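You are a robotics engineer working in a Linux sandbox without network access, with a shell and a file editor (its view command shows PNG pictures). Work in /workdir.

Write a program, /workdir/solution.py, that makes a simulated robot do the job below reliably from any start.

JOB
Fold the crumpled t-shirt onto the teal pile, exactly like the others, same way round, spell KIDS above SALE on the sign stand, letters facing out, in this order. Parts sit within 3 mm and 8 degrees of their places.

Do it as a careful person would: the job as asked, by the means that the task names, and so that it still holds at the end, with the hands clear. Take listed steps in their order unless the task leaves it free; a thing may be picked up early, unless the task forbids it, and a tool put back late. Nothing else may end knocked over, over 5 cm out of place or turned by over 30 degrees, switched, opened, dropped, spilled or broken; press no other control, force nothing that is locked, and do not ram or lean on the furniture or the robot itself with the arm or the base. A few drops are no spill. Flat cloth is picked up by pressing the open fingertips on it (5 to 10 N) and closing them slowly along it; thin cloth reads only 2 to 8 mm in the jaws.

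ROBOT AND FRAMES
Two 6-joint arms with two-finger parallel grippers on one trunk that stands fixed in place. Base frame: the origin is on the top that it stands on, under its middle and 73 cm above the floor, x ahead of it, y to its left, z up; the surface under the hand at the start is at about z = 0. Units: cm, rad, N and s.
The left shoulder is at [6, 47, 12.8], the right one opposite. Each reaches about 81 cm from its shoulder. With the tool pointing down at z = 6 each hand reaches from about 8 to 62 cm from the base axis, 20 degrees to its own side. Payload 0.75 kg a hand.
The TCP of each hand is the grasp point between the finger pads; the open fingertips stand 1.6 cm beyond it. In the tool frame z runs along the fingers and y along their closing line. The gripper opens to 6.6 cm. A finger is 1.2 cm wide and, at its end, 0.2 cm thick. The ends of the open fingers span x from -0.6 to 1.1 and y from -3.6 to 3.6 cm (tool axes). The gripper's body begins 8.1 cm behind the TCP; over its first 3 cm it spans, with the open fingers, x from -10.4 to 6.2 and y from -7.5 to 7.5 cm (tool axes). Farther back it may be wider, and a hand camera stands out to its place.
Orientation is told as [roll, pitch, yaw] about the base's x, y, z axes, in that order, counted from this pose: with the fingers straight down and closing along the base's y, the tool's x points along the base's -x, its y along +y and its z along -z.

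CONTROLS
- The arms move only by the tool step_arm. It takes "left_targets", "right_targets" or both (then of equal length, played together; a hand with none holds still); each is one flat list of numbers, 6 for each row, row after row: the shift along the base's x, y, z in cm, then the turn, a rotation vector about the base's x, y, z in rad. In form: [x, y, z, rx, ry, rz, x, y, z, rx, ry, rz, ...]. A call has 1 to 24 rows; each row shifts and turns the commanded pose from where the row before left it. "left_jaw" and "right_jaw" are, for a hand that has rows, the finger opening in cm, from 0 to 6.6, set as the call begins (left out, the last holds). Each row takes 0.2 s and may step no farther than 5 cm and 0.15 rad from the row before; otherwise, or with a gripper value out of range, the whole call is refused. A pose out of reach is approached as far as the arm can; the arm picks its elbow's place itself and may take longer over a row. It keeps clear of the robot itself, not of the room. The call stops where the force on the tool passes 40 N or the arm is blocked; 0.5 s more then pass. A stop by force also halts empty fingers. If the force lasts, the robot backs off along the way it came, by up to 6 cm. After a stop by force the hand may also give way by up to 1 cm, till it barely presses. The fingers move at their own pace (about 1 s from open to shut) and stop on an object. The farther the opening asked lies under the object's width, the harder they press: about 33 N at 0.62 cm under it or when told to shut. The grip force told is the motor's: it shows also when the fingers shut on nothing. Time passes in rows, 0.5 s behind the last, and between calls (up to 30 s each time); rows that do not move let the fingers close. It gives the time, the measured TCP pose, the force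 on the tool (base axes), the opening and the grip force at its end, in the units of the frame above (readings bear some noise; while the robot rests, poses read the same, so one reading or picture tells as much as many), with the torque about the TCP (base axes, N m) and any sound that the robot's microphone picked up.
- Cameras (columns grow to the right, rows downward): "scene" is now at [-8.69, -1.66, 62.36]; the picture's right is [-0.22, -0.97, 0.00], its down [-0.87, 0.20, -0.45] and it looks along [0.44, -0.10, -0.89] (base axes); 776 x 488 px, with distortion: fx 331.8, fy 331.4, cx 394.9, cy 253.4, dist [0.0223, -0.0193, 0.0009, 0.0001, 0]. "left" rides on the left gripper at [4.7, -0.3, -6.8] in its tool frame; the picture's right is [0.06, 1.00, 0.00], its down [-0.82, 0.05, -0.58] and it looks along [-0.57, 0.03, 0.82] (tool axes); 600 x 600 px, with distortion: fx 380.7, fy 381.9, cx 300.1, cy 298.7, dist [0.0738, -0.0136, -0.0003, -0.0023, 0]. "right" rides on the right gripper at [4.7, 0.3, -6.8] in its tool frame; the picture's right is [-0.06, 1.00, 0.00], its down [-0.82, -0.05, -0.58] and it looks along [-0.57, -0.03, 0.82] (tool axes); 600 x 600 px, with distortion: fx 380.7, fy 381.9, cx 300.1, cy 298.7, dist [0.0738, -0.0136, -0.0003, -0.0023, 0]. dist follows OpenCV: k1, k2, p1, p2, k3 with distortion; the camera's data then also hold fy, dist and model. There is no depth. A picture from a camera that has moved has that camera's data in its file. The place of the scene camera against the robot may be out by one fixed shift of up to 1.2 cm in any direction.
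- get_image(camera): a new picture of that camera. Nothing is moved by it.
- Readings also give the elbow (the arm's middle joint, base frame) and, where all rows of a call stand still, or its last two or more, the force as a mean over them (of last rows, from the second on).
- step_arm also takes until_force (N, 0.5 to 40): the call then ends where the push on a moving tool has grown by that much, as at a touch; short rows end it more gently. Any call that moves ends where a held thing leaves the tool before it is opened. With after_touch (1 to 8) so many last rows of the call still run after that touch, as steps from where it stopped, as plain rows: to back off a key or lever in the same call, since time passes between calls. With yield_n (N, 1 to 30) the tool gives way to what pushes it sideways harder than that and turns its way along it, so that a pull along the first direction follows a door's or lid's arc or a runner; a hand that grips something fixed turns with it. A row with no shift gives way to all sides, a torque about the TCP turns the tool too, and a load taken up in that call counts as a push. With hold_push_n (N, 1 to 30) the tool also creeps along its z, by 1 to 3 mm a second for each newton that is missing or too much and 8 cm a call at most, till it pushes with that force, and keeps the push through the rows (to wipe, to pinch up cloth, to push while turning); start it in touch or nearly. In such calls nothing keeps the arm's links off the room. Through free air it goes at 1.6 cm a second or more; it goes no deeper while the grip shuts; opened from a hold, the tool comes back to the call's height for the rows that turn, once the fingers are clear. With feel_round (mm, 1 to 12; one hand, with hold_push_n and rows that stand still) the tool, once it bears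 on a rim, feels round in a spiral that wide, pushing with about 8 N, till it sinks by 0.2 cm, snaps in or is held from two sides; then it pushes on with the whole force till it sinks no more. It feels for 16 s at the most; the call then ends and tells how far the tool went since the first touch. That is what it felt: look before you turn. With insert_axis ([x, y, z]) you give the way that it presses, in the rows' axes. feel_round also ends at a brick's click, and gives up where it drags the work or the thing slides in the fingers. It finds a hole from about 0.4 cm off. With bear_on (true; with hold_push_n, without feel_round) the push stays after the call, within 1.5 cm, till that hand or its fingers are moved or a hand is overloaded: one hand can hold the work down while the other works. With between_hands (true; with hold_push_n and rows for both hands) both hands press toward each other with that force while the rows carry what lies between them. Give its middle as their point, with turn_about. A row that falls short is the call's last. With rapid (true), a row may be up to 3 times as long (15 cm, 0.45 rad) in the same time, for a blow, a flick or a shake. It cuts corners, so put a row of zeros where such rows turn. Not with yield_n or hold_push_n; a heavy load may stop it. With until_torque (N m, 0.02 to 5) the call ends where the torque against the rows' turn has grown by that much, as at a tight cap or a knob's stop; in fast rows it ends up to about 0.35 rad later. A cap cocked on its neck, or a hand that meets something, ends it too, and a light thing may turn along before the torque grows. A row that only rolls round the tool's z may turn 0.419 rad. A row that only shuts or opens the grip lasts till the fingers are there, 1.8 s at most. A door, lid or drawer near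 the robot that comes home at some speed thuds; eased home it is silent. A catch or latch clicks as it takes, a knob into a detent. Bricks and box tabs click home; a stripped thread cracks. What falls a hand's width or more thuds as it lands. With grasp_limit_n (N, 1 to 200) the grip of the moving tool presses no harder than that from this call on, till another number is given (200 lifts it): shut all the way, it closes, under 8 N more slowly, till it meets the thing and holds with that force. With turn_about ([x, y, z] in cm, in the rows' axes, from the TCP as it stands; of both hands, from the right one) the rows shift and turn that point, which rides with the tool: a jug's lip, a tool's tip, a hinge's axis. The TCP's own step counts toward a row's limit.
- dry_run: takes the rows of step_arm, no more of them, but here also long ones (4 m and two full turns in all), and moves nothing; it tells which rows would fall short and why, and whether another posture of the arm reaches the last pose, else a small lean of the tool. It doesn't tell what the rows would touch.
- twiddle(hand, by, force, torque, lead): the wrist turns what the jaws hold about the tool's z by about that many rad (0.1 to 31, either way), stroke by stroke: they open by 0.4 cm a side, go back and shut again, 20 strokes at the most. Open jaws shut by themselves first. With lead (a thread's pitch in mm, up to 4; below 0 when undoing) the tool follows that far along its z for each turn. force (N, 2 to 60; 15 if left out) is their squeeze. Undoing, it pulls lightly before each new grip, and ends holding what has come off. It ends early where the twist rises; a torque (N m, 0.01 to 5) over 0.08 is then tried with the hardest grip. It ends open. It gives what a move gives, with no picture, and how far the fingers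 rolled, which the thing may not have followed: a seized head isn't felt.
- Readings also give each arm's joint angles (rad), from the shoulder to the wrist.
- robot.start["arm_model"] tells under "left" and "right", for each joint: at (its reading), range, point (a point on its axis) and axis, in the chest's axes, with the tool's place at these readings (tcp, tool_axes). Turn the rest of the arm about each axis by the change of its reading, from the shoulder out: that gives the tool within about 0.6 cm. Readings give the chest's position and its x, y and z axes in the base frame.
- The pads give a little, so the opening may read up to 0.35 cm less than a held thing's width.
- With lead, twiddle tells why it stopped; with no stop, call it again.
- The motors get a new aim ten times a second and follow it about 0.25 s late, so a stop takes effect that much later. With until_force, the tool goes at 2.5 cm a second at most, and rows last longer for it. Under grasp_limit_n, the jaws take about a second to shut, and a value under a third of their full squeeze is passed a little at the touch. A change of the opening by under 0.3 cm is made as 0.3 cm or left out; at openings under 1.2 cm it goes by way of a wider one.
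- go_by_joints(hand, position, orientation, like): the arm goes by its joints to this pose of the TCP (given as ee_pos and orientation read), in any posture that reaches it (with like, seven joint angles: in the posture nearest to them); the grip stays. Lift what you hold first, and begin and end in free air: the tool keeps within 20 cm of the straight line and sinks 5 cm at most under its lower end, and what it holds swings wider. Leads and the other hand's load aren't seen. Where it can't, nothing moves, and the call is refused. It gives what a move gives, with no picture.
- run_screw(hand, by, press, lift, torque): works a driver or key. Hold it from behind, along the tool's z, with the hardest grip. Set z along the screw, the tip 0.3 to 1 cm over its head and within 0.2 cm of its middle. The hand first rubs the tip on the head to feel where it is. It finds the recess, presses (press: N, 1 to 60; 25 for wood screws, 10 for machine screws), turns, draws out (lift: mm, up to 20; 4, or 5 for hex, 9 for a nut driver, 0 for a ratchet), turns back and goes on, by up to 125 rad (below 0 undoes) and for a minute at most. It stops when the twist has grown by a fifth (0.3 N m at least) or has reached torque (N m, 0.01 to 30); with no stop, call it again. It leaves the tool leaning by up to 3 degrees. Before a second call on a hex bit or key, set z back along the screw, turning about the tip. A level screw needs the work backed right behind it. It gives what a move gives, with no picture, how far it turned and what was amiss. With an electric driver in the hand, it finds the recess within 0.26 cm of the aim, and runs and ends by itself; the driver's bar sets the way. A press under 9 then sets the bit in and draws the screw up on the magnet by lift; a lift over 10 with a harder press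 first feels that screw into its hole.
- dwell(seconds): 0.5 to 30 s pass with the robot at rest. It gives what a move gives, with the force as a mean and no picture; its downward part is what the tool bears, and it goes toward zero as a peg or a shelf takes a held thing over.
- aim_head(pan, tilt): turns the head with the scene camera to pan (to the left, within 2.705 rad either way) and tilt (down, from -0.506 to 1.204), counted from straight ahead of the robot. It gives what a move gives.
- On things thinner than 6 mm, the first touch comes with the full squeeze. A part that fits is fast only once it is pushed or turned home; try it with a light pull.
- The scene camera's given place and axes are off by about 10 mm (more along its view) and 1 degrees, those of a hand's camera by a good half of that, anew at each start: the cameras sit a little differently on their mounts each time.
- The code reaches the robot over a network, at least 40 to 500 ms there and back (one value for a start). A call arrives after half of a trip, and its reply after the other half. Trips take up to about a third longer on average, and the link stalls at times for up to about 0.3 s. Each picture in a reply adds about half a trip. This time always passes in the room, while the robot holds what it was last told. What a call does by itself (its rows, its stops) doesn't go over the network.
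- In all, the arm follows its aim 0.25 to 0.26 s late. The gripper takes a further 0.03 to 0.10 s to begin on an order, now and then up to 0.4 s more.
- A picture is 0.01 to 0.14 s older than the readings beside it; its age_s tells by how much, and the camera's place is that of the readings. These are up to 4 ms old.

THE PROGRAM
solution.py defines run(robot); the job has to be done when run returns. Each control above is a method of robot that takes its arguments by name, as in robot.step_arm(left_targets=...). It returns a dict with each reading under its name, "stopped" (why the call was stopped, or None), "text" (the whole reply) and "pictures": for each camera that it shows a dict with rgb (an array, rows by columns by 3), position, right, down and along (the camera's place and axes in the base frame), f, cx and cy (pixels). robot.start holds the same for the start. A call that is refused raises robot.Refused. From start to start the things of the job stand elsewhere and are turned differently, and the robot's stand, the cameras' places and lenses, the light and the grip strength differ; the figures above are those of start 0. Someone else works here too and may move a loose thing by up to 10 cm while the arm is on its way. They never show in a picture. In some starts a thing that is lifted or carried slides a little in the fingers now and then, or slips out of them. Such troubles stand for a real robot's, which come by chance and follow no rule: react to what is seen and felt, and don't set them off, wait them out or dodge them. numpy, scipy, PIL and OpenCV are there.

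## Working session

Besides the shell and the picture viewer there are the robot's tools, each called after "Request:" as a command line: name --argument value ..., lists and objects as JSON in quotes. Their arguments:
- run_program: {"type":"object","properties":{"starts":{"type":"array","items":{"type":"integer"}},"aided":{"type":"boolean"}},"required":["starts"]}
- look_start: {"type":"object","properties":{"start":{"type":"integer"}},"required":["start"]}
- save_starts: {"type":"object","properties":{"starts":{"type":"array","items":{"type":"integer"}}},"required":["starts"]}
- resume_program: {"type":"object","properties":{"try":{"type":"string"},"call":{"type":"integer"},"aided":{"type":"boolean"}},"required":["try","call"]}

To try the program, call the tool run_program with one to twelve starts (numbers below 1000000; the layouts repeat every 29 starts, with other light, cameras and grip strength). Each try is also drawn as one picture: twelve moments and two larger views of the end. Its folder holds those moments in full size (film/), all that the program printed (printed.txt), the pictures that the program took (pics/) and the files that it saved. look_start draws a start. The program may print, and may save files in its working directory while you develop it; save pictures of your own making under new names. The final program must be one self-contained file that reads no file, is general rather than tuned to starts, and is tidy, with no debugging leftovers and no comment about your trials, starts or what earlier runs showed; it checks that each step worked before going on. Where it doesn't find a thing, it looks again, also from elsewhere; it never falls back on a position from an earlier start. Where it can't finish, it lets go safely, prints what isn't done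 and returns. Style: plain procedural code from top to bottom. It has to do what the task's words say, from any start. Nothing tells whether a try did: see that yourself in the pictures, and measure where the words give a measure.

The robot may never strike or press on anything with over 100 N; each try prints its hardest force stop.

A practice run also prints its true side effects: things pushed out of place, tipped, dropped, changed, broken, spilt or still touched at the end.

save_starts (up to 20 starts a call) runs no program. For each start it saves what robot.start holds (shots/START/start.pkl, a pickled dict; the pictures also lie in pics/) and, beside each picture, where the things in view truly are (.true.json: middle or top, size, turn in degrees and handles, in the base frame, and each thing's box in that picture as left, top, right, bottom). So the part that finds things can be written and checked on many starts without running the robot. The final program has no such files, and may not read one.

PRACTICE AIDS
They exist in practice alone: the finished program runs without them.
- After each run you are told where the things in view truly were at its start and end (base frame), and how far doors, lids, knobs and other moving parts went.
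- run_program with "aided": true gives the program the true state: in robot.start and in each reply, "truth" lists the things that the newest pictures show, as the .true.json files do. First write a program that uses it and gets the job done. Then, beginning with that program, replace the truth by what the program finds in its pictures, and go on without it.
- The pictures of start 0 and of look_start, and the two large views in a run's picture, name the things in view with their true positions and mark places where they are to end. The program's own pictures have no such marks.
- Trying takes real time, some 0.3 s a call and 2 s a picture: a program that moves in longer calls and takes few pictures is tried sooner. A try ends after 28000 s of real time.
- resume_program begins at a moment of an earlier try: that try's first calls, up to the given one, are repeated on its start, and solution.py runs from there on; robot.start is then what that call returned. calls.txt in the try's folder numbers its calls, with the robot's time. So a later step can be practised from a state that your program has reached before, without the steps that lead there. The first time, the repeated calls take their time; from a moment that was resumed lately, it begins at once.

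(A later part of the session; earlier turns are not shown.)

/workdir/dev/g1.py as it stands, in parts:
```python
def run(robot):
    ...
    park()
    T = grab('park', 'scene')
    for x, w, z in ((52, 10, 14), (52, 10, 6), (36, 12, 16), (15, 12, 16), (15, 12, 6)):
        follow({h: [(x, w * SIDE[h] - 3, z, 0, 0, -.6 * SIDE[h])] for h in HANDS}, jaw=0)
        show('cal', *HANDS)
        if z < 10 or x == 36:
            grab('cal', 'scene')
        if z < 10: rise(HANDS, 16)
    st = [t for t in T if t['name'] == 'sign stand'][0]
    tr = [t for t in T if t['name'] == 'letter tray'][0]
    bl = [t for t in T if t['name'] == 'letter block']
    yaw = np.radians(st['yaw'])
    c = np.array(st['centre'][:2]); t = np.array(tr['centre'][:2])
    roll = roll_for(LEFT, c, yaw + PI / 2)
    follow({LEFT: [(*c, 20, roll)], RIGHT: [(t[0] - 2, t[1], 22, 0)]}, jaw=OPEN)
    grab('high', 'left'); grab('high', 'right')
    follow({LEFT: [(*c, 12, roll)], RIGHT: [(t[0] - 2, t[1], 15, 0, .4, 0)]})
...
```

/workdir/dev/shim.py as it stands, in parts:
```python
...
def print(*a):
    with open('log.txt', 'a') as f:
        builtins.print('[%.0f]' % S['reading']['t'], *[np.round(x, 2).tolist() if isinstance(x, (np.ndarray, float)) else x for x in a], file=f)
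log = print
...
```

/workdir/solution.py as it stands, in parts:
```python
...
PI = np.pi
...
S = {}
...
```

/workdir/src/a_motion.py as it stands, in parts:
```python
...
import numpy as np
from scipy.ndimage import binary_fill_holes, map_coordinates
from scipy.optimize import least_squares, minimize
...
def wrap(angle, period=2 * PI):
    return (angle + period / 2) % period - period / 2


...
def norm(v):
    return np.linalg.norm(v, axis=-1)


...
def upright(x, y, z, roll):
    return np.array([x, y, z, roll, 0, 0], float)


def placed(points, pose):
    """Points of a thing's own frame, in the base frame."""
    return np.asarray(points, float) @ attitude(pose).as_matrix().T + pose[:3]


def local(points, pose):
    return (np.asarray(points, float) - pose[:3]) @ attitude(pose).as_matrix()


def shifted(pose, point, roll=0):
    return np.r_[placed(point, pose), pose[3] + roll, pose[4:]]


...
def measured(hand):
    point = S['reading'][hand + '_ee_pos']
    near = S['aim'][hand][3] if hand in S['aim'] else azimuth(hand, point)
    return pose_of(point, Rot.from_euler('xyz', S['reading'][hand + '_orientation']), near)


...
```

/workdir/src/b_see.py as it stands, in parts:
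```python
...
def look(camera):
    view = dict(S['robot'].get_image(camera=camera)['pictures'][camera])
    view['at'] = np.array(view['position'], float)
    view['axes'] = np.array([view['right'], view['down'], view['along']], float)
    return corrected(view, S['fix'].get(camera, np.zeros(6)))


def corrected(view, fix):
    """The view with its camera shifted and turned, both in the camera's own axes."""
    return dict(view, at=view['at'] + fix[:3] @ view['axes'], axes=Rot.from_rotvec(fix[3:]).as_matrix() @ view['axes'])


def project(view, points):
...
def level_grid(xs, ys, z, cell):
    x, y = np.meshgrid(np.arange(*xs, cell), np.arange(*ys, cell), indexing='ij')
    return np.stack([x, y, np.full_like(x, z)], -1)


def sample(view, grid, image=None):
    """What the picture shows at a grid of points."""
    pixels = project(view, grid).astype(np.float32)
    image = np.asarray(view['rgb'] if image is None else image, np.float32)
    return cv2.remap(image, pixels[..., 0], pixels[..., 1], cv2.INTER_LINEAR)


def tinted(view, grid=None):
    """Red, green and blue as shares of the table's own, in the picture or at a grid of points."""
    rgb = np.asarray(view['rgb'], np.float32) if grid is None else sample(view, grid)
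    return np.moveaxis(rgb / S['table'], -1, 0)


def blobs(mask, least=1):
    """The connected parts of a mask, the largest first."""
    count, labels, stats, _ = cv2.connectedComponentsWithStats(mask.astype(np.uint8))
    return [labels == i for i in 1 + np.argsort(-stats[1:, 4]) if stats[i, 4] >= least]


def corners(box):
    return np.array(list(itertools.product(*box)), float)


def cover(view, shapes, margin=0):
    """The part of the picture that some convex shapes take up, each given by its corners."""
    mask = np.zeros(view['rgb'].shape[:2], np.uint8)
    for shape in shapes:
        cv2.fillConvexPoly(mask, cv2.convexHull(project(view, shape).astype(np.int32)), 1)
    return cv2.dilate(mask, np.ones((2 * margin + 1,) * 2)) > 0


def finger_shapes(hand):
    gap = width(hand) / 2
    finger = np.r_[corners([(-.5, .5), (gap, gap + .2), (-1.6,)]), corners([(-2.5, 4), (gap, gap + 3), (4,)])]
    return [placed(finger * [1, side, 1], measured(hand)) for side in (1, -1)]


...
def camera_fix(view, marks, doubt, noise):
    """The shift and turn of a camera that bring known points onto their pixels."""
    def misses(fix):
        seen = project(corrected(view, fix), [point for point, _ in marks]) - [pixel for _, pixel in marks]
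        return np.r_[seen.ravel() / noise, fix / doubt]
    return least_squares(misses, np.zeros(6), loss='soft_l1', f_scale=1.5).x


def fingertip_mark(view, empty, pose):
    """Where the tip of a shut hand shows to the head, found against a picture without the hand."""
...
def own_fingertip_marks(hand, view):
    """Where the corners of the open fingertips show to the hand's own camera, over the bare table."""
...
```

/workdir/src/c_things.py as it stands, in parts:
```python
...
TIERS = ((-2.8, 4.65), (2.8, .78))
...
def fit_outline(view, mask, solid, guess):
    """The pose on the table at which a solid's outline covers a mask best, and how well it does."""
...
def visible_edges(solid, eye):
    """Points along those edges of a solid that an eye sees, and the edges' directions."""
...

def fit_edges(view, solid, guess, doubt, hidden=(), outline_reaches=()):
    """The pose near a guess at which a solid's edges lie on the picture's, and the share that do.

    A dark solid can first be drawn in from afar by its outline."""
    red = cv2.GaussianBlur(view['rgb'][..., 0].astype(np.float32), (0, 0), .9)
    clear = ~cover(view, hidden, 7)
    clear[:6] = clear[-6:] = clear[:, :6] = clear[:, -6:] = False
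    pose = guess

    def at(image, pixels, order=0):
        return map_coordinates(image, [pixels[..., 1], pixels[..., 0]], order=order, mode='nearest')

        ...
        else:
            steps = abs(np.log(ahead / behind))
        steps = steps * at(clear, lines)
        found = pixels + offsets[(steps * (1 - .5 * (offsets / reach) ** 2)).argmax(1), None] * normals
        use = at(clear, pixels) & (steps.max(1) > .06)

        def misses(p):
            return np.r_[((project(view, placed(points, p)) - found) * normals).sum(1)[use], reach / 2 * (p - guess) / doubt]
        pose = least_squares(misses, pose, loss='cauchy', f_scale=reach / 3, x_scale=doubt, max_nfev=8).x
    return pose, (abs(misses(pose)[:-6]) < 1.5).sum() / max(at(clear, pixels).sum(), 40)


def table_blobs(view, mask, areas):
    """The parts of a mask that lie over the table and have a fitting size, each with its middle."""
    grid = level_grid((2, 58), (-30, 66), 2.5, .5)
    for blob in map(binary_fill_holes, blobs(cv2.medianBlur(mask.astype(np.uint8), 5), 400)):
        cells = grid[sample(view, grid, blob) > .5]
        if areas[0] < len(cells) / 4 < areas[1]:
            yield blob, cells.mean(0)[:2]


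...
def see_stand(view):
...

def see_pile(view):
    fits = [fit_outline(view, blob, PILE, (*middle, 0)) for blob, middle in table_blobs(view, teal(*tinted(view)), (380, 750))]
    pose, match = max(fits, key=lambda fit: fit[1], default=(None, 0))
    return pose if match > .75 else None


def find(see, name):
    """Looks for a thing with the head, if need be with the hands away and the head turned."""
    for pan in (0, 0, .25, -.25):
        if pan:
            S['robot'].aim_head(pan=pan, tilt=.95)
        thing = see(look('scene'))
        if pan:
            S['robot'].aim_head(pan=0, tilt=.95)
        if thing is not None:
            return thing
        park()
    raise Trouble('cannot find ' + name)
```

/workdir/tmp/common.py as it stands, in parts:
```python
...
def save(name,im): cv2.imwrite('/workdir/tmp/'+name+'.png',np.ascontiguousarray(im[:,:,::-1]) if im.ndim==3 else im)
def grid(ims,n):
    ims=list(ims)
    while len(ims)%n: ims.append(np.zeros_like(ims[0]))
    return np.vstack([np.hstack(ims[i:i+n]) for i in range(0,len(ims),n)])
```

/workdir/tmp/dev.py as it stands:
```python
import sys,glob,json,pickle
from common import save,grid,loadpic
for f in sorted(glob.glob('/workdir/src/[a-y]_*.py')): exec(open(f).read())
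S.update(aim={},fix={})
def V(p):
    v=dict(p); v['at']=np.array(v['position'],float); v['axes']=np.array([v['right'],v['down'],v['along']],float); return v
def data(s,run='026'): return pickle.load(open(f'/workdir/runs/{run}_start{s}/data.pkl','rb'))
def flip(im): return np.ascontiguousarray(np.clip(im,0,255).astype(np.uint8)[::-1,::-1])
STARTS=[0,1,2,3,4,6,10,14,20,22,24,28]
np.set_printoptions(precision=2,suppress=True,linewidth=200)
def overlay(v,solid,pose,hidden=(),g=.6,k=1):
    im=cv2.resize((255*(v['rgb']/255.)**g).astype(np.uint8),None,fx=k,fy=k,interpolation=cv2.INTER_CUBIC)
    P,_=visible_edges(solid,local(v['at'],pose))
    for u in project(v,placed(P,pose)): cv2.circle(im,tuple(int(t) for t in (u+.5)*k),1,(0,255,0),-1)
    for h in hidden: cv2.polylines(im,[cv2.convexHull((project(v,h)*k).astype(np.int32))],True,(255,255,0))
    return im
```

```bash
cd /workdir && python - <<'E'
s=open('src/c_things.py').read()
a=s.index("TIERS ="); b=s.index("PILE = ")
s=s[:a]+'''TIERS = ((-2.8, 4.6), (2.8, .8))
STAND_OUTLINE = [((-6.8, 6.8), (-4.5, 4.5), (0, .8))] + [((-6.8, 6.8), (y - 1.8, y + 1.8), (0, z + .7)) for y, z in TIERS]
STAND = (STAND_OUTLINE[:1] + [((-6.8, 6.8), (-4.5, -1.1), (.8, 4.6))]
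         + [((-6.8, 6.8), (y + dy - .25, y + dy + .25), (z, z + .7)) for y, z in TIERS for dy in (-1.55, 1.55)]
         + [((x - .3, x + .3), (y - 1.3, y + 1.3), (z, z + .44)) for y, z in TIERS for x in np.arange(-2, 3) * 3.2])
'''+s[b:]
s=s.replace("loss='cauchy', f_scale=reach / 3, x_scale=doubt, max_nfev=8","loss='cauchy', f_scale=reach / 4, x_scale=doubt, max_nfev=20")
open('src/c_things.py','w').write(s)
E
cd tmp
cat > t.py <<'E'
from dev import *
import time
rng=np.random.default_rng(0); ims=[]; ALL=[]
for s in STARTS:
    D=data(s); T=[t for t in D[0]['truth'] if t['name']=='sign stand'][0]
    true=upright(*T['centre'][:2],0,np.radians(T['yaw'])+PI)
    o=[]; L=[d for d in D if d['cam']=='left']
    best=None
    for d in L[:2]:
        v=V(d['pic']); S['reading']=d['r']
        f=camera_fix(v,own_fingertip_marks('left',v),[.5,.5,.6,.008,.008,.008],1)
        m=own_fingertip_marks('left',v); e=abs(project(corrected(v,f),[p for p,_ in m])-[p for _,p in m]).max()
        if best is None or e<best[0]: best=(e,f)
    f=best[1]; p=true+rng.normal(size=6)*[.8,.8,0,.05,0,0]
    for k,d in enumerate(L[:6]):
        v=corrected(V(d['pic']),f); S['reading']=d['r']
        doubt=np.array([1.5,1.5,.7,.1,.06,.06]) if k==0 else np.array([.4,.4,.4,.02,.03,.03])
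        t=time.time()
        p,q=fit_edges(v,STAND,p,doubt,finger_shapes('left'),(60,40,25,14,8) if k==0 else (25,14,8))
        o.append('%s %s %.2f'%((p-true)[:3].round(1),np.degrees(p-true)[3:].round(0),q)); ALL.append((v,p,finger_shapes('left'),q))
        if s in (1,3,20,24) and k in(0,3): ims.append(cv2.resize(flip(overlay(v,STAND,p,finger_shapes('left')))[150:],(400,300),interpolation=cv2.INTER_AREA))
    print(s,'%.1f'%best[0],' | '.join(o[::2]).replace('  ',' '))
print(time.time()-t)
save('m',grid(ims,4)); pickle.dump(ALL,open('fits.pkl','wb'))
E
python t.py
```

```text
0 0.7 [ 0.4 -1.5 -1.4] [ 1. -2. -1.] 0.66 | [-0.2 -0.8 -0.1] [ 2. -1. -3.] 0.75 | [ 0.1 -1.2 0.1] [ 2. -2. -3.] 0.41
1 0.5 [-0.3 0.2 0.2] [-1. 2. -4.] 0.69 | [-0.3 -0.1 -0.4] [-1. -1. -5.] 0.60 | [-0.3 -0.5 -0.5] [-1. -6. 4.] 0.57
2 0.7 [ -2.  -9.7 -19.9] [ 1. -4. 11.] 0.48 | [ -4.7 -12.9 -20.1] [-0. -4. 7.] 0.46 | [ -3. -18. -23.3] [ 0. 3. -5.] 0.48
3 0.4 [-1.1 -0.7 -0.7] [-3. -2. -5.] 0.71 | [-1. -1. -1.1] [ -1. -2. -12.] 0.34 | [-0.8 -0.8 -2.5] [-1. -6. -9.] 0.43
4 0.6 [ 0.8 2.1 -0. ] [1. 0. 4.] 0.87 | [ 0.9 1.6 -0.1] [-0. 0. 3.] 0.75 | [ 0.7 1.5 -0.1] [-2. 2. 0.] 0.54
6 3.5 [ 0.4 -0.5 -0.9] [-2. -2. 0.] 0.69 | [ 0.2 -0.2 0.1] [-2. -0. -1.] 0.74 | [-0.1 -0.8 0.5] [-2. -0. -4.] 0.52
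10 0.4 [ 0.4 0.5 -0.2] [-0. -0. 6.] 0.77 | [ 0.1 0.2 -0.3] [-1. 1. 3.] 0.81 | [ 0.5 -1. -1.3] [-2. -2. 3.] 0.50
14 0.4 [ 0.3 -0.1 -1.8] [ 1. -1. 2.] 0.62 | [ 0.2 0.2 -0.3] [1. 0. 1.] 0.69 | [ 0.3 -0. -0.7] [ 0. 1. -2.] 0.60
20 1.0 [-0.2 -0.7 -0.1] [ 3. 0. -1.] 0.84 | [ 0.2 -0.7 -0.1] [ 3. 0. -1.] 0.81 | [ 0.5 -0.4 -0.1] [ 3. -0. -1.] 0.56
22 0.5 [-0.1 1.3 -1.4] [ 3. -2. 8.] 0.68 | [ 0.  0.7 -0.2] [ 2. -1. 3.] 0.74 | [ 0.2 0.9 -0.4] [-0. -5. 3.] 0.55
24 0.7 [ 0.8 1.2 -0.1] [-5. 1. 3.] 0.84 | [ 0.4 0.4 -0.3] [-6. 1. 3.] 0.78 | [ 1.2 0.8 -0.4] [-6. 5. 13.] 0.48
28 0.9 [ 1.8 1.5 -0.1] [ 2. -1. -9.] 0.38 | [ 2.1 1.9 -0.2] [ 2. -1. -6.] 0.39 | [-0.3 0.3 -0.4] [ 3. -3. -1.] 0.54
0.18269872665405273
```

View /workdir/tmp/m.png

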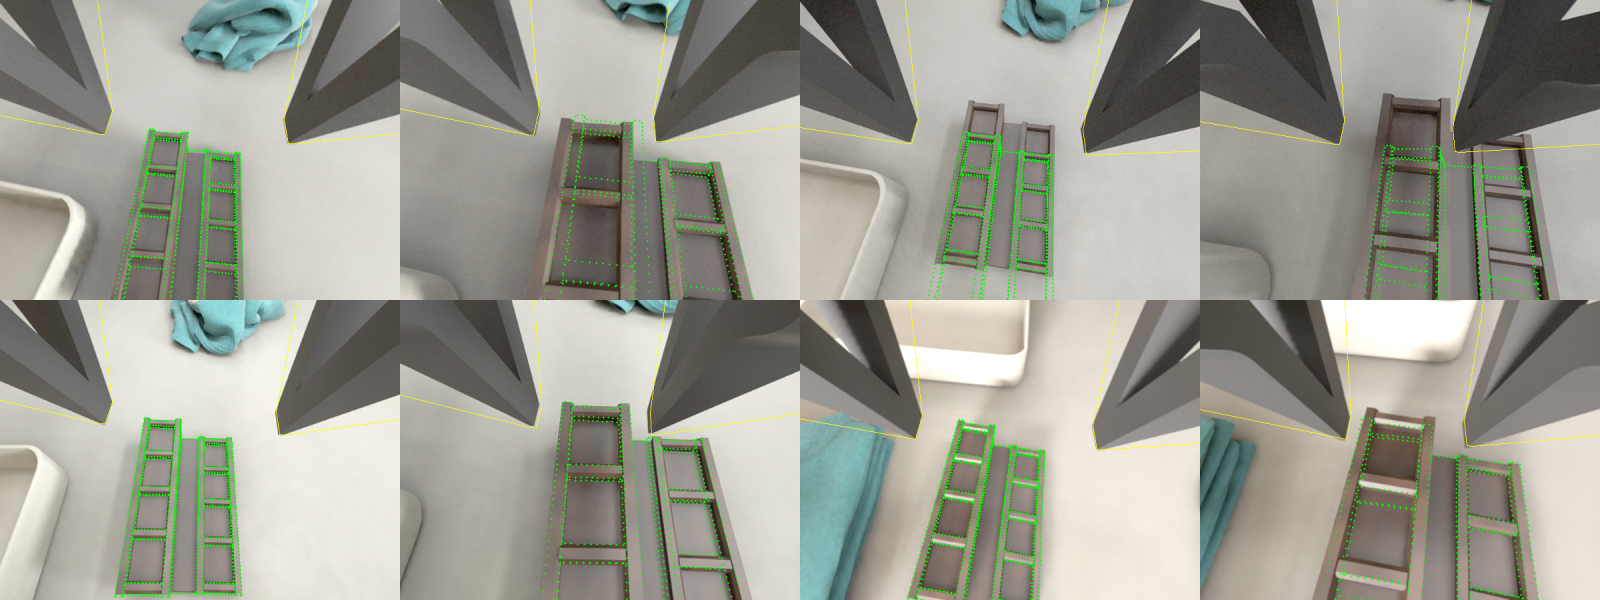

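```bash
cd /workdir && python - <<'E'
s=open('src/c_things.py').read()
a=s.index("        def misses(p):"); b=s.index("def table_blobs")
s=s[:a]+'''        def misses(p):
            return ((project(view, placed(points[use], p)) - found[use]) * normals[use]).sum(1) / reach * 4

        pose = least_squares(lambda p: np.r_[np.arcsinh(misses(p)), (p - guess) / doubt * 2], pose, x_scale=doubt, max_nfev=15).x
    return pose, (abs(misses(pose)) < 2).sum() / max(at(clear, pixels).sum(), 40)


'''+s[b:]
s=s.replace('''def see_pile(view):''','''def stand_from_above(hand, guess):
    """The stand's pose as a hand's camera sees it, with all of it in view."""
    view = look(hand)
    red, green, _ = np.moveaxis(cv2.blur(view['rgb'] / np.median(view['rgb'], (0, 1)), (5, 5)), -1, 0)
    about = cover(view, [placed(corners([(-10, 10), (-8, 8), (0, 5)]), guess)]) & ~cover(view, finger_shapes(hand), 7)
    dark = (green < .7 * np.percentile(green[about], 80)) & (red > .9 * green) & about
    for blob in blobs(dark, 3000)[:1]:
        guess = fit_outline(view, binary_fill_holes(blob), STAND_OUTLINE, guess[[0, 1, 3]])[0]
    return fit_edges(view, STAND, guess, np.array([1, 1, .7, .1, .06, .06]), finger_shapes(hand), (20, 14, 8))


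def see_pile(view):''')
open('src/c_things.py','w').write(s)
E
cd tmp
cat > t.py <<'E'
from dev import *
import dev,time
rng=np.random.default_rng(0); ims=[]; ALL=[]
for s in STARTS:
    D=data(s); T=[t for t in D[0]['truth'] if t['name']=='sign stand'][0]
    true=upright(*T['centre'][:2],0,np.radians(T['yaw'])+PI)
    o=[]; L=[d for d in D if d['cam']=='left']
    best=None
    for d in L[:2]:
        v=V(d['pic']); S['reading']=d['r']
        f=camera_fix(v,own_fingertip_marks('left',v),[.5,.5,.6,.008,.008,.008],1)
        m=own_fingertip_marks('left',v); e=abs(project(corrected(v,f),[p for p,_ in m])-[p for _,p in m]).max()
        if best is None or e<best[0]: best=(e,f)
    f=best[1]; p=true+rng.normal(size=6)*[.8,.8,0,.05,0,0]
    for k,d in enumerate(L[:6]):
        v=corrected(V(d['pic']),f); S['reading']=d['r']
        t=time.time()
        if k==0:
            dev.look=lambda h:v; p,q=stand_from_above('left',p)
        else: p,q=fit_edges(v,STAND,p,np.array([.4,.4,.3,.02,.02,.02]),finger_shapes('left'),(25,14,8))
        o.append('%s %s %.2f'%((p-true)[:3].round(1),np.degrees(p-true)[3:].round(0),q)); ALL.append((v,p,finger_shapes('left'),q))
        if s in (1,3,20,24) and k in(0,3): ims.append(cv2.resize(flip(overlay(v,STAND,p,finger_shapes('left')))[150:],(400,300),interpolation=cv2.INTER_AREA))
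    print(s,'%.1f'%best[0],' | '.join(o[i] for i in (0,2,3,5)).replace('  ',' '))
print(time.time()-t)
save('m',grid(ims,4)); pickle.dump(ALL,open('fits.pkl','wb'))
E
python t.py
```

```text
0 0.7 [ 0.1 -1.4 -0.8] [-359.  -1.  -2.] 0.77 | [-0.2 -0.8 -0. ] [-358.  -1.  -3.] 0.75 | [-0.3 -0.6 -0.1] [-358.  -1.  -3.] 0.83 | [ 0. -0.8 0.4] [-356.  -1.  -2.] 0.53
1 0.5 [ 1.6 -0.1 -0.7] [-21. -5. -4.] 0.25 | [ 1.4 -0.2 -0.7] [-21. -7. -3.] 0.26 | [ 1.3 -0.1 -0.8] [-18. -8. -4.] 0.25 | [ 1.1 -0.2 -0.5] [-14. -7. -2.] 0.32
2 0.7 [ 0.2 -0.3 -0.2] [1. 0. 1.] 0.83 | [ 0.2 -0.3 -0.1] [1. 1. 0.] 0.77 | [ 0.4 -0.4 -0.3] [1. 3. 1.] 0.58 | [ 0.6 -0.4 -0.2] [-1. -2. 0.] 0.43
3 0.4 [-1. -3.7 0.4] [-3. -1. -7.] 0.84 | [-0.5 -2.2 0.7] [-2. 1. -8.] 0.67 | [-0.6 -2.3 -0.2] [-1. -0. -8.] 0.71 | [-0.5 -2.7 -0.6] [-4. -0. -6.] 0.46
4 0.6 [ 0.8 2.1 -0. ] [-359.  -0.  4.] 0.88 | [ 0.9 1.6 -0.1] [-360.  0.  3.] 0.75 | [ 0.5 1.4 -0.4] [-360.  -0.  3.] 0.79 | [ 0.6 1.6 -0.2] [-363.  2.  1.] 0.44
6 3.5 [-0. -0.5 0. ] [-2. -0. -1.] 0.77 | [ 0.2 -0.2 0.1] [-2. -0. -2.] 0.77 | [ 0.1 -0.5 0. ] [-2. -0. -1.] 0.79 | [-0.1 -0.6 0.2] [-0. -1. 0.] 0.60
10 0.4 [ 0.4 0.6 -0.2] [-1. 0. 3.] 0.82 | [ 0.1 0.2 -0.3] [-1. 1. 3.] 0.82 | [0.4 0.1 0. ] [-1. 1. 3.] 0.79 | [ 0.9 -0.3 -0.3] [-3. -1. 4.] 0.39
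14 0.4 [ 0.3 0. -1.7] [ 2. -1. 3.] 0.62 | [ 0.2 0.1 -0.3] [1. 0. 2.] 0.82 | [ 0.4 -0.3 -0.4] [1. 3. 2.] 0.56 | [ 0.6 -0.4 -0.3] [-2. 3. -1.] 0.52
20 1.0 [-0.2 -0.8 -0.1] [ 3. 0. -1.] 0.83 | [ 0.2 -0.7 -0.1] [ 3. 0. -1.] 0.80 | [-0.1 -0.9 -0.6] [ 3. 3. -1.] 0.62 | [ 0.1 -0.4 -0.2] [ 3. -0. -1.] 0.45
22 0.5 [-0.  1.8 -0.3] [ 3. -1. 4.] 0.82 | [ 0.  0.7 -0.2] [ 2. -1. 3.] 0.77 | [ 0.1 0.6 -0.3] [2. 2. 3.] 0.63 | [ 0.6 0.8 -0.4] [2. 2. 3.] 0.47
24 0.7 [ 0.8 1.2 -0.1] [-5. 1. 3.] 0.87 | [ 0.4 0.4 -0.3] [-6. 1. 3.] 0.78 | [ 0.3 1.1 -0.5] [-4. 4. 2.] 0.65 | [ 0.6 1.6 -0.8] [-5. 4. 4.] 0.40
28 0.9 [ 1.7 1.5 -0.1] [ 1. -3. -3.] 0.53 | [ 2.1 1.9 -0.3] [ 2. -1. -5.] 0.44 | [ 2.  2. -0.5] [-2. -0. -3.] 0.36 | [ 1.7 2. -0.3] [ 2. 3. -1.] 0.36
0.18041086196899414
```

View /workdir/tmp/m.png

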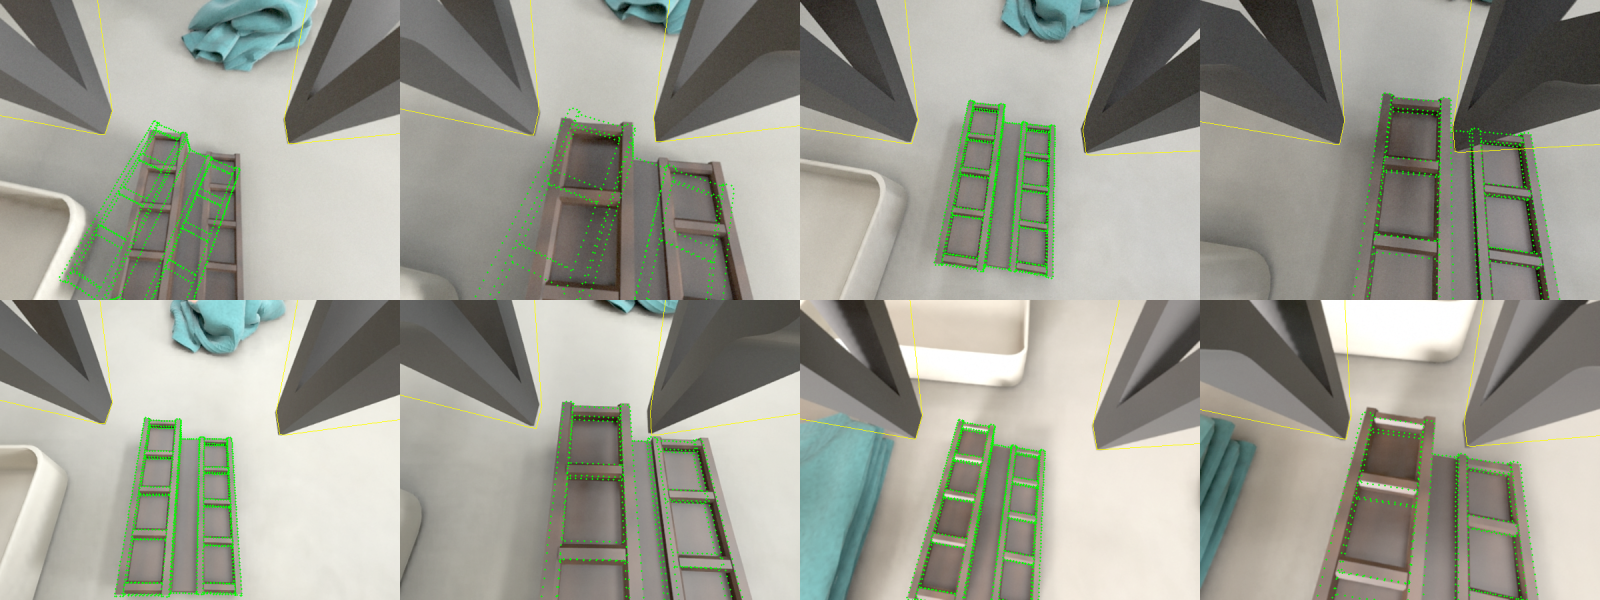

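```bash
cd /workdir/tmp && cat > t.py <<'E'
from dev import *
import dev
A=pickle.load(open('fits.pkl','rb'))
i=STARTS.index(20)*6
v,p,h,q=A[i+3]; g=A[i+2][1]
print(local(v['at'],g),local(v['at'],p),g,p)
ims=[overlay(v,STAND,g,k=2)]
p2,q=fit_edges(v,STAND,g,np.array([.4,.4,.3,.02,.02,.02]),h,(25,))
ims.append(overlay(v,STAND,p,k=2))
save('m',grid([flip(im)[550:,350:1100] for im in ims],2))
E
python t.py
```

```text
[ 0.57 -2.42 16.51] [ 0.84 -3.47 16.9 ] [32.74 25.76 -0.06  1.63  0.   -0.02] [32.4  25.57 -0.58  1.62  0.04 -0.01]
```

View /workdir/tmp/m.png

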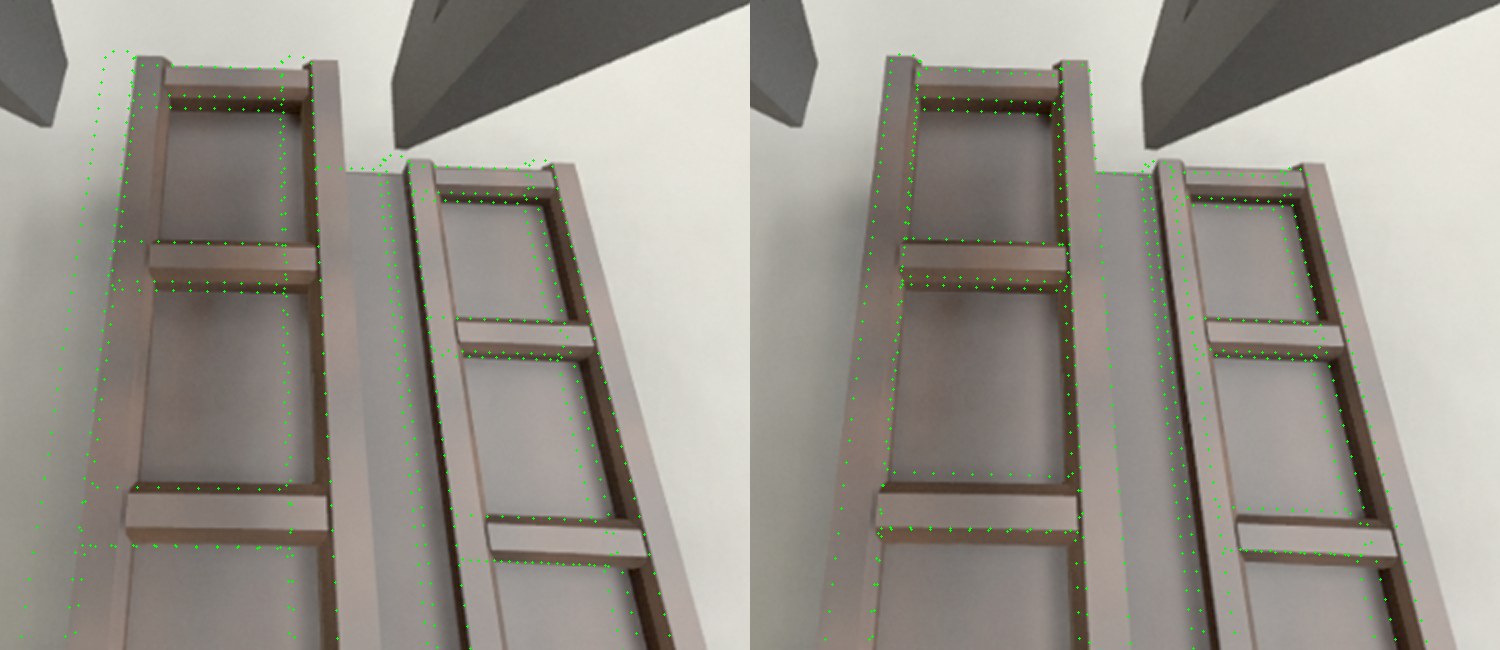

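```bash
cd /workdir && python - <<'E'
s=open('src/c_things.py').read()
a=s.index("def fit_edges"); b=s.index("def table_blobs")
s=s[:a]+'''def edge_picture(view, hidden=()):
    """Brightness and tint, left blank where other things stand in front."""
    red, green, blue = np.moveaxis(np.log(view['rgb'].astype(np.float32) + 15), -1, 0)
    picture = np.dstack([cv2.GaussianBlur(green, (0, 0), .9), cv2.GaussianBlur(2 * red - green - blue, (0, 0), 1.3)])
    picture[cover(view, hidden, 5)] = np.nan
    return picture


def fit_edges(view, picture, solid, guess, doubt):
    """The pose near a guess at which a solid's edges lie best on a picture's, and how well they do."""
    points, ways = visible_edges(solid, local(view['at'], guess))
    offsets, each = np.arange(-70., 71), np.arange(len(points))
    change, seeds = np.zeros(6), np.random.default_rng(0).normal(size=(600, 6)) * [1.3, 1.3, 1, 1, 1, 1]
    for blurs in ((4, 4, 3, 3, 2, 2, 1.5), (2, 1.5, 1.5, 1, 1, 1)):
        pose = guess + change * doubt
        pixels = project(view, placed(points, pose))
        along = project(view, placed(points + .1 * ways, pose)) - pixels
        normals = along[:, ::-1] * [1, -1] / norm(along)[:, None]
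        slopes = np.transpose([((project(view, placed(points, pose + d / 10)) - pixels) * normals).sum(1) * 10 for d in np.diag(doubt)])
        lines = (pixels[:, None] + offsets[:, None] * normals[:, None]).astype(np.float32)
        shades = cv2.remap(picture, lines[..., 0], lines[..., 1], cv2.INTER_LINEAR, borderValue=(np.nan,) * 2)
        steps = norm(np.gradient(shades, axis=1))
        crest = (steps > np.roll(steps, 1, 1)) & (steps >= np.roll(steps, -1, 1))
        edges = np.where(crest, steps ** 2 / (steps ** 2 + .03 ** 2), np.where(np.isnan(steps), .08, 0))
        for blur in blurs:
            weights, sums = (gaussian_filter1d(e, blur, axis=1) * blur * 2.5 for e in (edges * crest, edges * crest * offsets))
            spots = np.clip(np.rint(seeds @ slopes.T) + 70, 0, 140).astype(int)
            firmness = weights[each, spots] @ (slopes[:, :, None] * slopes[:, None]).reshape(-1, 36)
            pulls = sums[each, spots] @ slopes - 4 * blur ** 2 * change
            seeds = np.linalg.solve(firmness.reshape(-1, 6, 6) + 4 * blur ** 2 * np.eye(6), pulls[..., None])[..., 0]
        scores = (gaussian_filter1d(edges, 1.5, axis=1) * 3.76)[each, spots].sum(1) - ((seeds + change) ** 2).sum(1)
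        change = change + seeds[scores.argmax()]
        seeds = np.random.default_rng(0).normal(size=(200, 6)) * .25
    seen = ~np.isnan(steps[:, 70])
    return guess + change * doubt, (scores.max() - .3 * (~seen).sum()) / max(seen.sum(), 40)


'''+s[b:]
a=s.index("def stand_from_above"); b=s.index("def see_pile")
s=s[:a]+'''def stand_from_above(hand, guess):
    """The stand's pose as a hand's camera sees it, with all of it in view."""
    view = look(hand)
    picture = edge_picture(view, finger_shapes(hand))
    fits = [fit_edges(view, picture, STAND, shifted(guess, [x, y, 0]), np.array([.7, .7, .5, .06, .05, .05]))
            for x in (-2.4, 0, 2.4) for y in (-2.4, 0, 2.4)]
    return fit_edges(view, picture, STAND, max(fits, key=lambda fit: fit[1])[0], np.array([.4, .4, .5, .03, .04, .04]))


'''+s[b:]
open('src/c_things.py','w').write(s)
s=open('src/a_motion.py').read()
s=s.replace("binary_fill_holes, map_coordinates","binary_fill_holes, gaussian_filter1d")
open('src/a_motion.py','w').write(s)
E
cd tmp
cat > t.py <<'E'
from dev import *
import dev,time
rng=np.random.default_rng(0); ims=[]; ALL=[]
for s in STARTS:
    D=data(s); T=[t for t in D[0]['truth'] if t['name']=='sign stand'][0]
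    true=upright(*T['centre'][:2],0,np.radians(T['yaw'])+PI)
    o=[]; L=[d for d in D if d['cam']=='left']
    best=None
    for d in L[:2]:
        v=V(d['pic']); S['reading']=d['r']
        f=camera_fix(v,own_fingertip_marks('left',v),[.5,.5,.6,.008,.008,.008],1)
        m=own_fingertip_marks('left',v); e=abs(project(corrected(v,f),[p for p,_ in m])-[p for _,p in m]).max()
        if best is None or e<best[0]: best=(e,f)
    f=best[1]; p=true+rng.normal(size=6)*[.8,.8,0,.05,0,0]
    for k,d in enumerate(L[:6]):
        v=corrected(V(d['pic']),f); S['reading']=d['r']
        t=time.time()
        if k==0:
            dev.look=lambda h:v; p,q=stand_from_above('left',p); t0=time.time()-t
        else: p,q=fit_edges(v,edge_picture(v,finger_shapes('left')),STAND,p,np.array([.5,.5,.3,.02,.02,.02]))
        o.append('%s %s %.2f'%((p-true)[:3].round(1),np.degrees(p-true)[3:].round(0),q)); ALL.append((v,p,finger_shapes('left'),q))
        if s in (1,3,20,24) and k in(3,5): ims.append(cv2.resize(flip(overlay(v,STAND,p,finger_shapes('left')))[150:],(400,300),interpolation=cv2.INTER_AREA))
    print(s,' | '.join(o[i] for i in (0,2,3,5)).replace('  ',' '))
print(t0,time.time()-t)
save('m',grid(ims,4)); pickle.dump(ALL,open('fits.pkl','wb'))
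E
python t.py
```

```text
0 [-0.3 -1.3 0. ] [ 1. -0. -3.] 0.98 | [-0.2 -0.8 -0.1] [ 2. -1. -3.] 0.83 | [-0.2 -0.6 -0.1] [ 2. -1. -3.] 0.86 | [ 0.2 -0.6 0.1] [ 2. 0. -2.] 0.82
1 [-0.4 0.2 -0.1] [-1. -2. 0.] 0.85 | [-0.3 0. -0.1] [-1. -2. 0.] 0.79 | [-0.  0.2 -0. ] [-1. -1. 1.] 0.80 | [ 0.  0.1 -0.2] [-1. -3. 1.] 0.79
2 [ 0.2 -0.2 -0.1] [1. 0. 0.] 0.93 | [ 0.2 -0.3 -0.1] [1. 0. 0.] 0.82 | [ 0.1 -0.4 -0.1] [1. 0. 1.] 0.80 | [ 0.1 -0.3 -0.1] [ 1. -1. 1.] 0.78
3 [-1. -0.6 -0.1] [-3. -1. -7.] 0.84 | [-0.6 1.1 0.5] [-2. 0. -7.] 0.50 | [-0.6 0.9 -0.4] [-2. -1. -7.] 0.74 | [-0.9 0.8 -0.6] [-1. -1. -7.] 0.69
4 [-2.  0.4 -0.1] [ 1. -0. 4.] 0.88 | [-1.9 -0. -0.2] [-0. 0. 4.] 0.54 | [-2.2 -0.3 -0.4] [-0. -0. 3.] 0.79 | [-2.1 -0.4 -0.3] [-0. 0. 3.] 0.73
6 [-0.1 -0.5 0.2] [-2. -1. -1.] 0.95 | [ 0.2 -0.2 0.1] [-2. -0. -1.] 0.82 | [ 0.1 -0.5 0. ] [-2. -0. -1.] 0.84 | [-0. -0.4 -0. ] [-2. 0. -0.] 0.82
10 [ 0.4 0.7 -0.1] [-1. 0. 2.] 0.95 | [ 0.1 0.2 -0.3] [-1. 0. 3.] 0.85 | [0.4 0.1 0.1] [-1. 0. 3.] 0.82 | [ 0.4 -0.2 0. ] [-1. -1. 2.] 0.79
14 [ 0.4 0.6 -0. ] [1. 1. 2.] 0.95 | [ 0.2 0. -0.3] [1. 0. 2.] 0.87 | [ 0.2 -0.1 0.1] [1. 1. 2.] 0.82 | [ 0.2 -0.1 0.1] [1. 1. 2.] 0.79
20 [-0.2 -0.8 -0.2] [ 3. -1. -1.] 0.93 | [ 0.2 -0.8 -0.1] [ 3. -0. -1.] 0.84 | [-0.3 -0.8 -0.1] [ 3. -0. -1.] 0.81 | [-0.4 -0.4 -0.3] [ 3. -1. -1.] 0.76
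22 [-0.  1.9 -0.1] [ 3. -1. 4.] 0.95 | [-0.  0.7 -0.2] [ 2. -1. 4.] 0.84 | [-0.  0.9 0.3] [ 2. -0. 4.] 0.79 | [0.1 1. 0.1] [ 2. -1. 4.] 0.79
24 [ 0.8 1.1 -0.3] [-5. 1. 2.] 0.90 | [ 0.4 0.3 -0.3] [-5. 1. 2.] 0.83 | [ 0.3 1.1 -0.3] [-5. 0. 2.] 0.79 | [ 0.9 1. -0.2] [-5. -0. 2.] 0.75
28 [-1.6 -0.5 0.2] [ 1. -4. -3.] 0.90 | [-0.6 -0.2 0.6] [ 2. -4. -3.] 0.78 | [-0.9 0.4 -0.2] [ 3. -5. -2.] 0.77 | [-0.6 0.6 -0.3] [ 3. -4. -2.] 0.75
1.3257944583892822 0.1486060619354248
```

View /workdir/tmp/m.png

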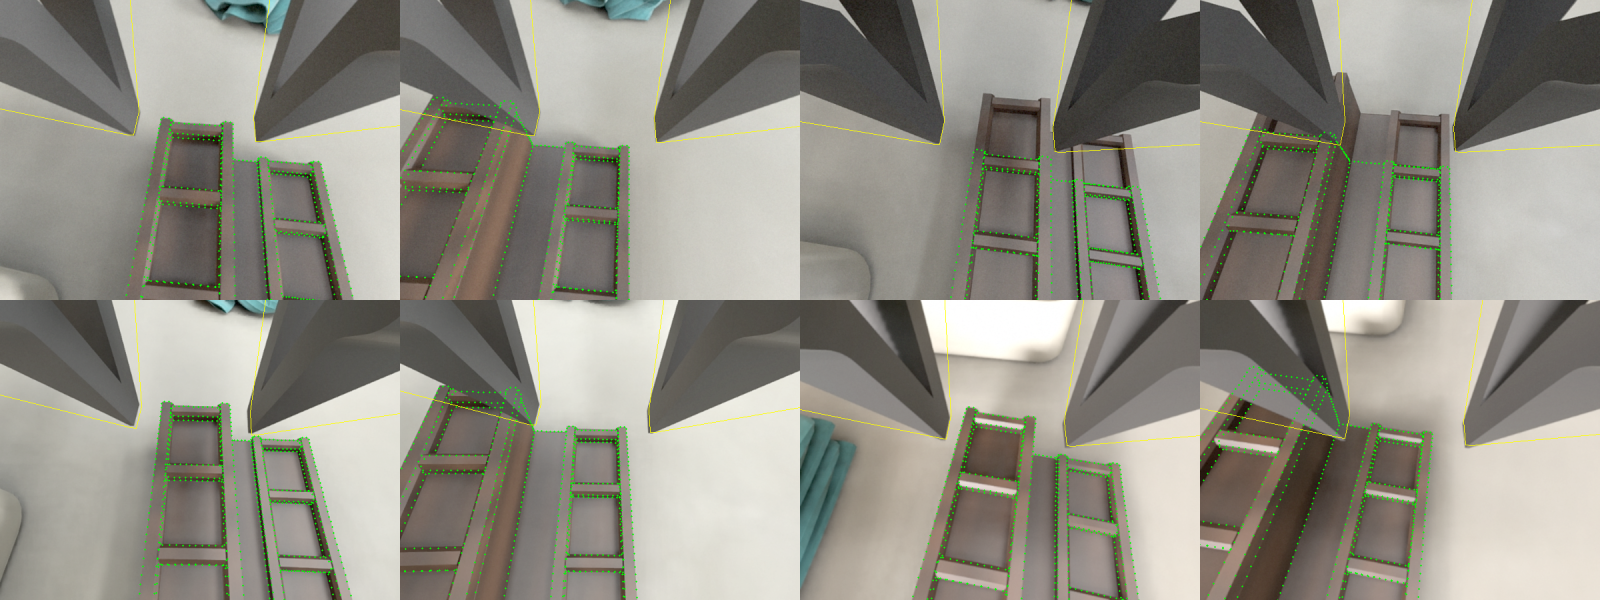

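```bash
cd /workdir && python - <<'E'
s=open('src/c_things.py').read()
a=s.index("def stand_from_above"); b=s.index("def see_pile")
s=s[:a]+'''def stand_from_above(hand, guess):
    """The stand's pose as a hand's camera sees it, with all of it in view."""
    view = look(hand)
    picture = edge_picture(view, finger_shapes(hand))
    fits = [fit_edges(view, picture, STAND, shifted(guess, [x, y, 0]), np.array([.7, .7, .5, .06, .05, .05]))
            for x in (-2.4, 0, 2.4) for y in (-2.4, 0, 2.4)]
    best = max(fits, key=lambda fit: fit[1])[0]
    # The pockets repeat, so the edges also fit one pocket along; there the outline takes in bright table.
    poses = [shifted(best, [x, 0, 0]) for x in (0, -PITCH, PITCH)]
    shades = [picture[cover(view, [placed(corners(box), pose) for box in STAND_OUTLINE]), 0] for pose in poses]
    best = poses[np.argmax([np.nansum(np.nanmedian(shades[0]) + .35 - shade) for shade in shades])]
    return fit_edges(view, picture, STAND, best, np.array([.4, .4, .5, .03, .04, .04]))


'''+s[b:]
s=s.replace("TIERS = (","PITCH = 3.2\nTIERS = (").replace("np.arange(-2, 3) * 3.2","np.arange(-2, 3) * PITCH")
s=s.replace('''def find(see, name):''','''def see_tray(view):
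    """The tray's outline on the table."""
    grid = level_grid((8, 58), (-62, 0), 1, .5)
    red, green, blue = tinted(view, grid)
    trays = blobs(cv2.medianBlur(np.uint8((blue > 1.2 * green) & (red < .9 * green) & (green > .15)), 3), 300)
    return cv2.boxPoints(cv2.minAreaRect(grid[trays[0], :2].astype(np.float32))) if trays else None


def find(see, name):''')
open('src/c_things.py','w').write(s)
E
cd tmp; python t.py | cut -c1-75; cat > t2.py <<'E'
from dev import *
import dev
for s in STARTS:
    D=data(s); v=V(D[0]['pic']); S['table']=np.median(sample(v, level_grid((10, 60), (-20, 20), 0, 1)), (0, 1))
    marks=[]
    for d in D[1:4]:
        S['reading']=d['r']
        marks+=filter(None,[fingertip_mark(V(d['pic']),v,measured(h)) for h in HANDS])
    v=corrected(v,camera_fix(v,marks,[.9,.9,1.3,.015,.015,.015],2))
    T={t['name']:t for t in D[0]['truth']}
    st=see_stand(v); pl=see_pile(v); tr=see_tray(v)
    P=[t for t in D[0]['truth'] if 'folded' in t['name']][-1]
    print(s,len(marks),'stand',st[:2]-T['sign stand']['centre'][:2],round(np.degrees(wrap(st[3]-PI-np.radians(T['sign stand']['yaw'])))),'pile',None if pl is None else (pl[:2]-P['centre'][:2],round(np.degrees(pl[3])-P['yaw']-90)),'tray',tr.mean(0)-T['letter tray']['centre'][:2],tr[:,1].max()-T['letter tray']['centre'][1])
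E
python t2.py
```

```text
0 [-0.3 -1.3 0. ] [ 1. -0. -3.] 0.98 | [-0.2 -0.8 -0.1] [ 2. -1. -3.] 0.83 
1 [-0.4 0.2 -0.1] [-1. -2. 0.] 0.85 | [-0.3 0. -0.1] [-1. -2. 0.] 0.79 | [-
2 [ 0.2 -0.2 -0.1] [1. 0. 0.] 0.93 | [ 0.2 -0.3 -0.1] [1. 0. 0.] 0.82 | [ 0
3 [-1. -3.7 0.4] [-3. -1. -7.] 0.95 | [-0.5 -2.2 0.8] [-2. 0. -7.] 0.81 | [
4 [ 0.8 2.1 -0.2] [1. 0. 4.] 0.91 | [ 0.9 1.6 -0.1] [-0. 0. 3.] 0.79 | [ 0.
6 [-0.1 -0.5 0.2] [-2. -1. -1.] 0.95 | [ 0.2 -0.2 0.1] [-2. -0. -1.] 0.82 |
10 [ 0.4 0.7 -0.1] [-1. 0. 2.] 0.95 | [ 0.1 0.2 -0.3] [-1. 0. 3.] 0.85 | [0
14 [ 0.4 0.6 -0. ] [1. 1. 2.] 0.95 | [ 0.2 0. -0.3] [1. 0. 2.] 0.87 | [ 0.2
20 [-0.2 -0.8 -0.2] [ 3. -1. -1.] 0.93 | [ 0.2 -0.8 -0.1] [ 3. -0. -1.] 0.8
22 [-0.  1.9 -0.1] [ 3. -1. 4.] 0.95 | [-0.  0.7 -0.2] [ 2. -1. 4.] 0.84 | 
24 [ 0.8 1.1 -0.3] [-5. 1. 2.] 0.90 | [ 0.4 0.3 -0.3] [-5. 1. 2.] 0.83 | [ 
28 [-1.6 -0.5 0.2] [ 1. -4. -3.] 0.90 | [-0.6 -0.2 0.6] [ 2. -4. -3.] 0.78 
1.3774995803833008 0.14779257774353027
0 6 stand [1.38 0.53] -1 pile (array([1.19, 1.36]), -2) tray [-0.25  0.25] 11.0
1 6 stand [0.92 0.65] 0 pile (array([0.72, 1.13]), -2) tray [-0.25  0.75] 11.5
2 6 stand [0.96 0.14] 0 pile (array([0.67, 0.62]), -3) tray [0.5  0.25] 11.0
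3 6 stand [ 1.74 -0.08] -1 pile (array([1.39, 0.54]), 0) tray [0.5 0.5] 11.0
4 6 stand [0.66 0.35] -1 pile (array([0.14, 0.95]), 0) tray [0.5 0. ] 11.0
6 6 stand [1.08 0.3 ] 1 pile (array([0.44, 0.52]), 1) tray [ 1.  -0.5] 10.5
10 6 stand [ 0.54 -0.58] 1 pile (array([ 0.16, -0.09]), -4) tray [ 0.5 -0.5] 10.5
14 6 stand [ 0.13 -0.17] -3 pile (array([-0.18, -0.62]), -2) tray [ 0.5 -0.5] 10.5
20 6 stand [1.18 0.33] -2 pile (array([1.12, 0.81]), -3) tray [-0.25  0.5 ] 11.0
22 6 stand [-0.26 -0.03] -2 pile (array([-0.44, -0.32]), -2) tray [ 0.19 -0.34] 11.018539
24 3 stand [-0.2   0.48] 1 pile (array([-0.72,  0.71]), 0) tray [-0.95 -0.15] 10.599998
28 6 stand [1.66 0.41] -1 pile (array([1.47, 1.28]), -2) tray [ 1.  -0.5] 10.5
```

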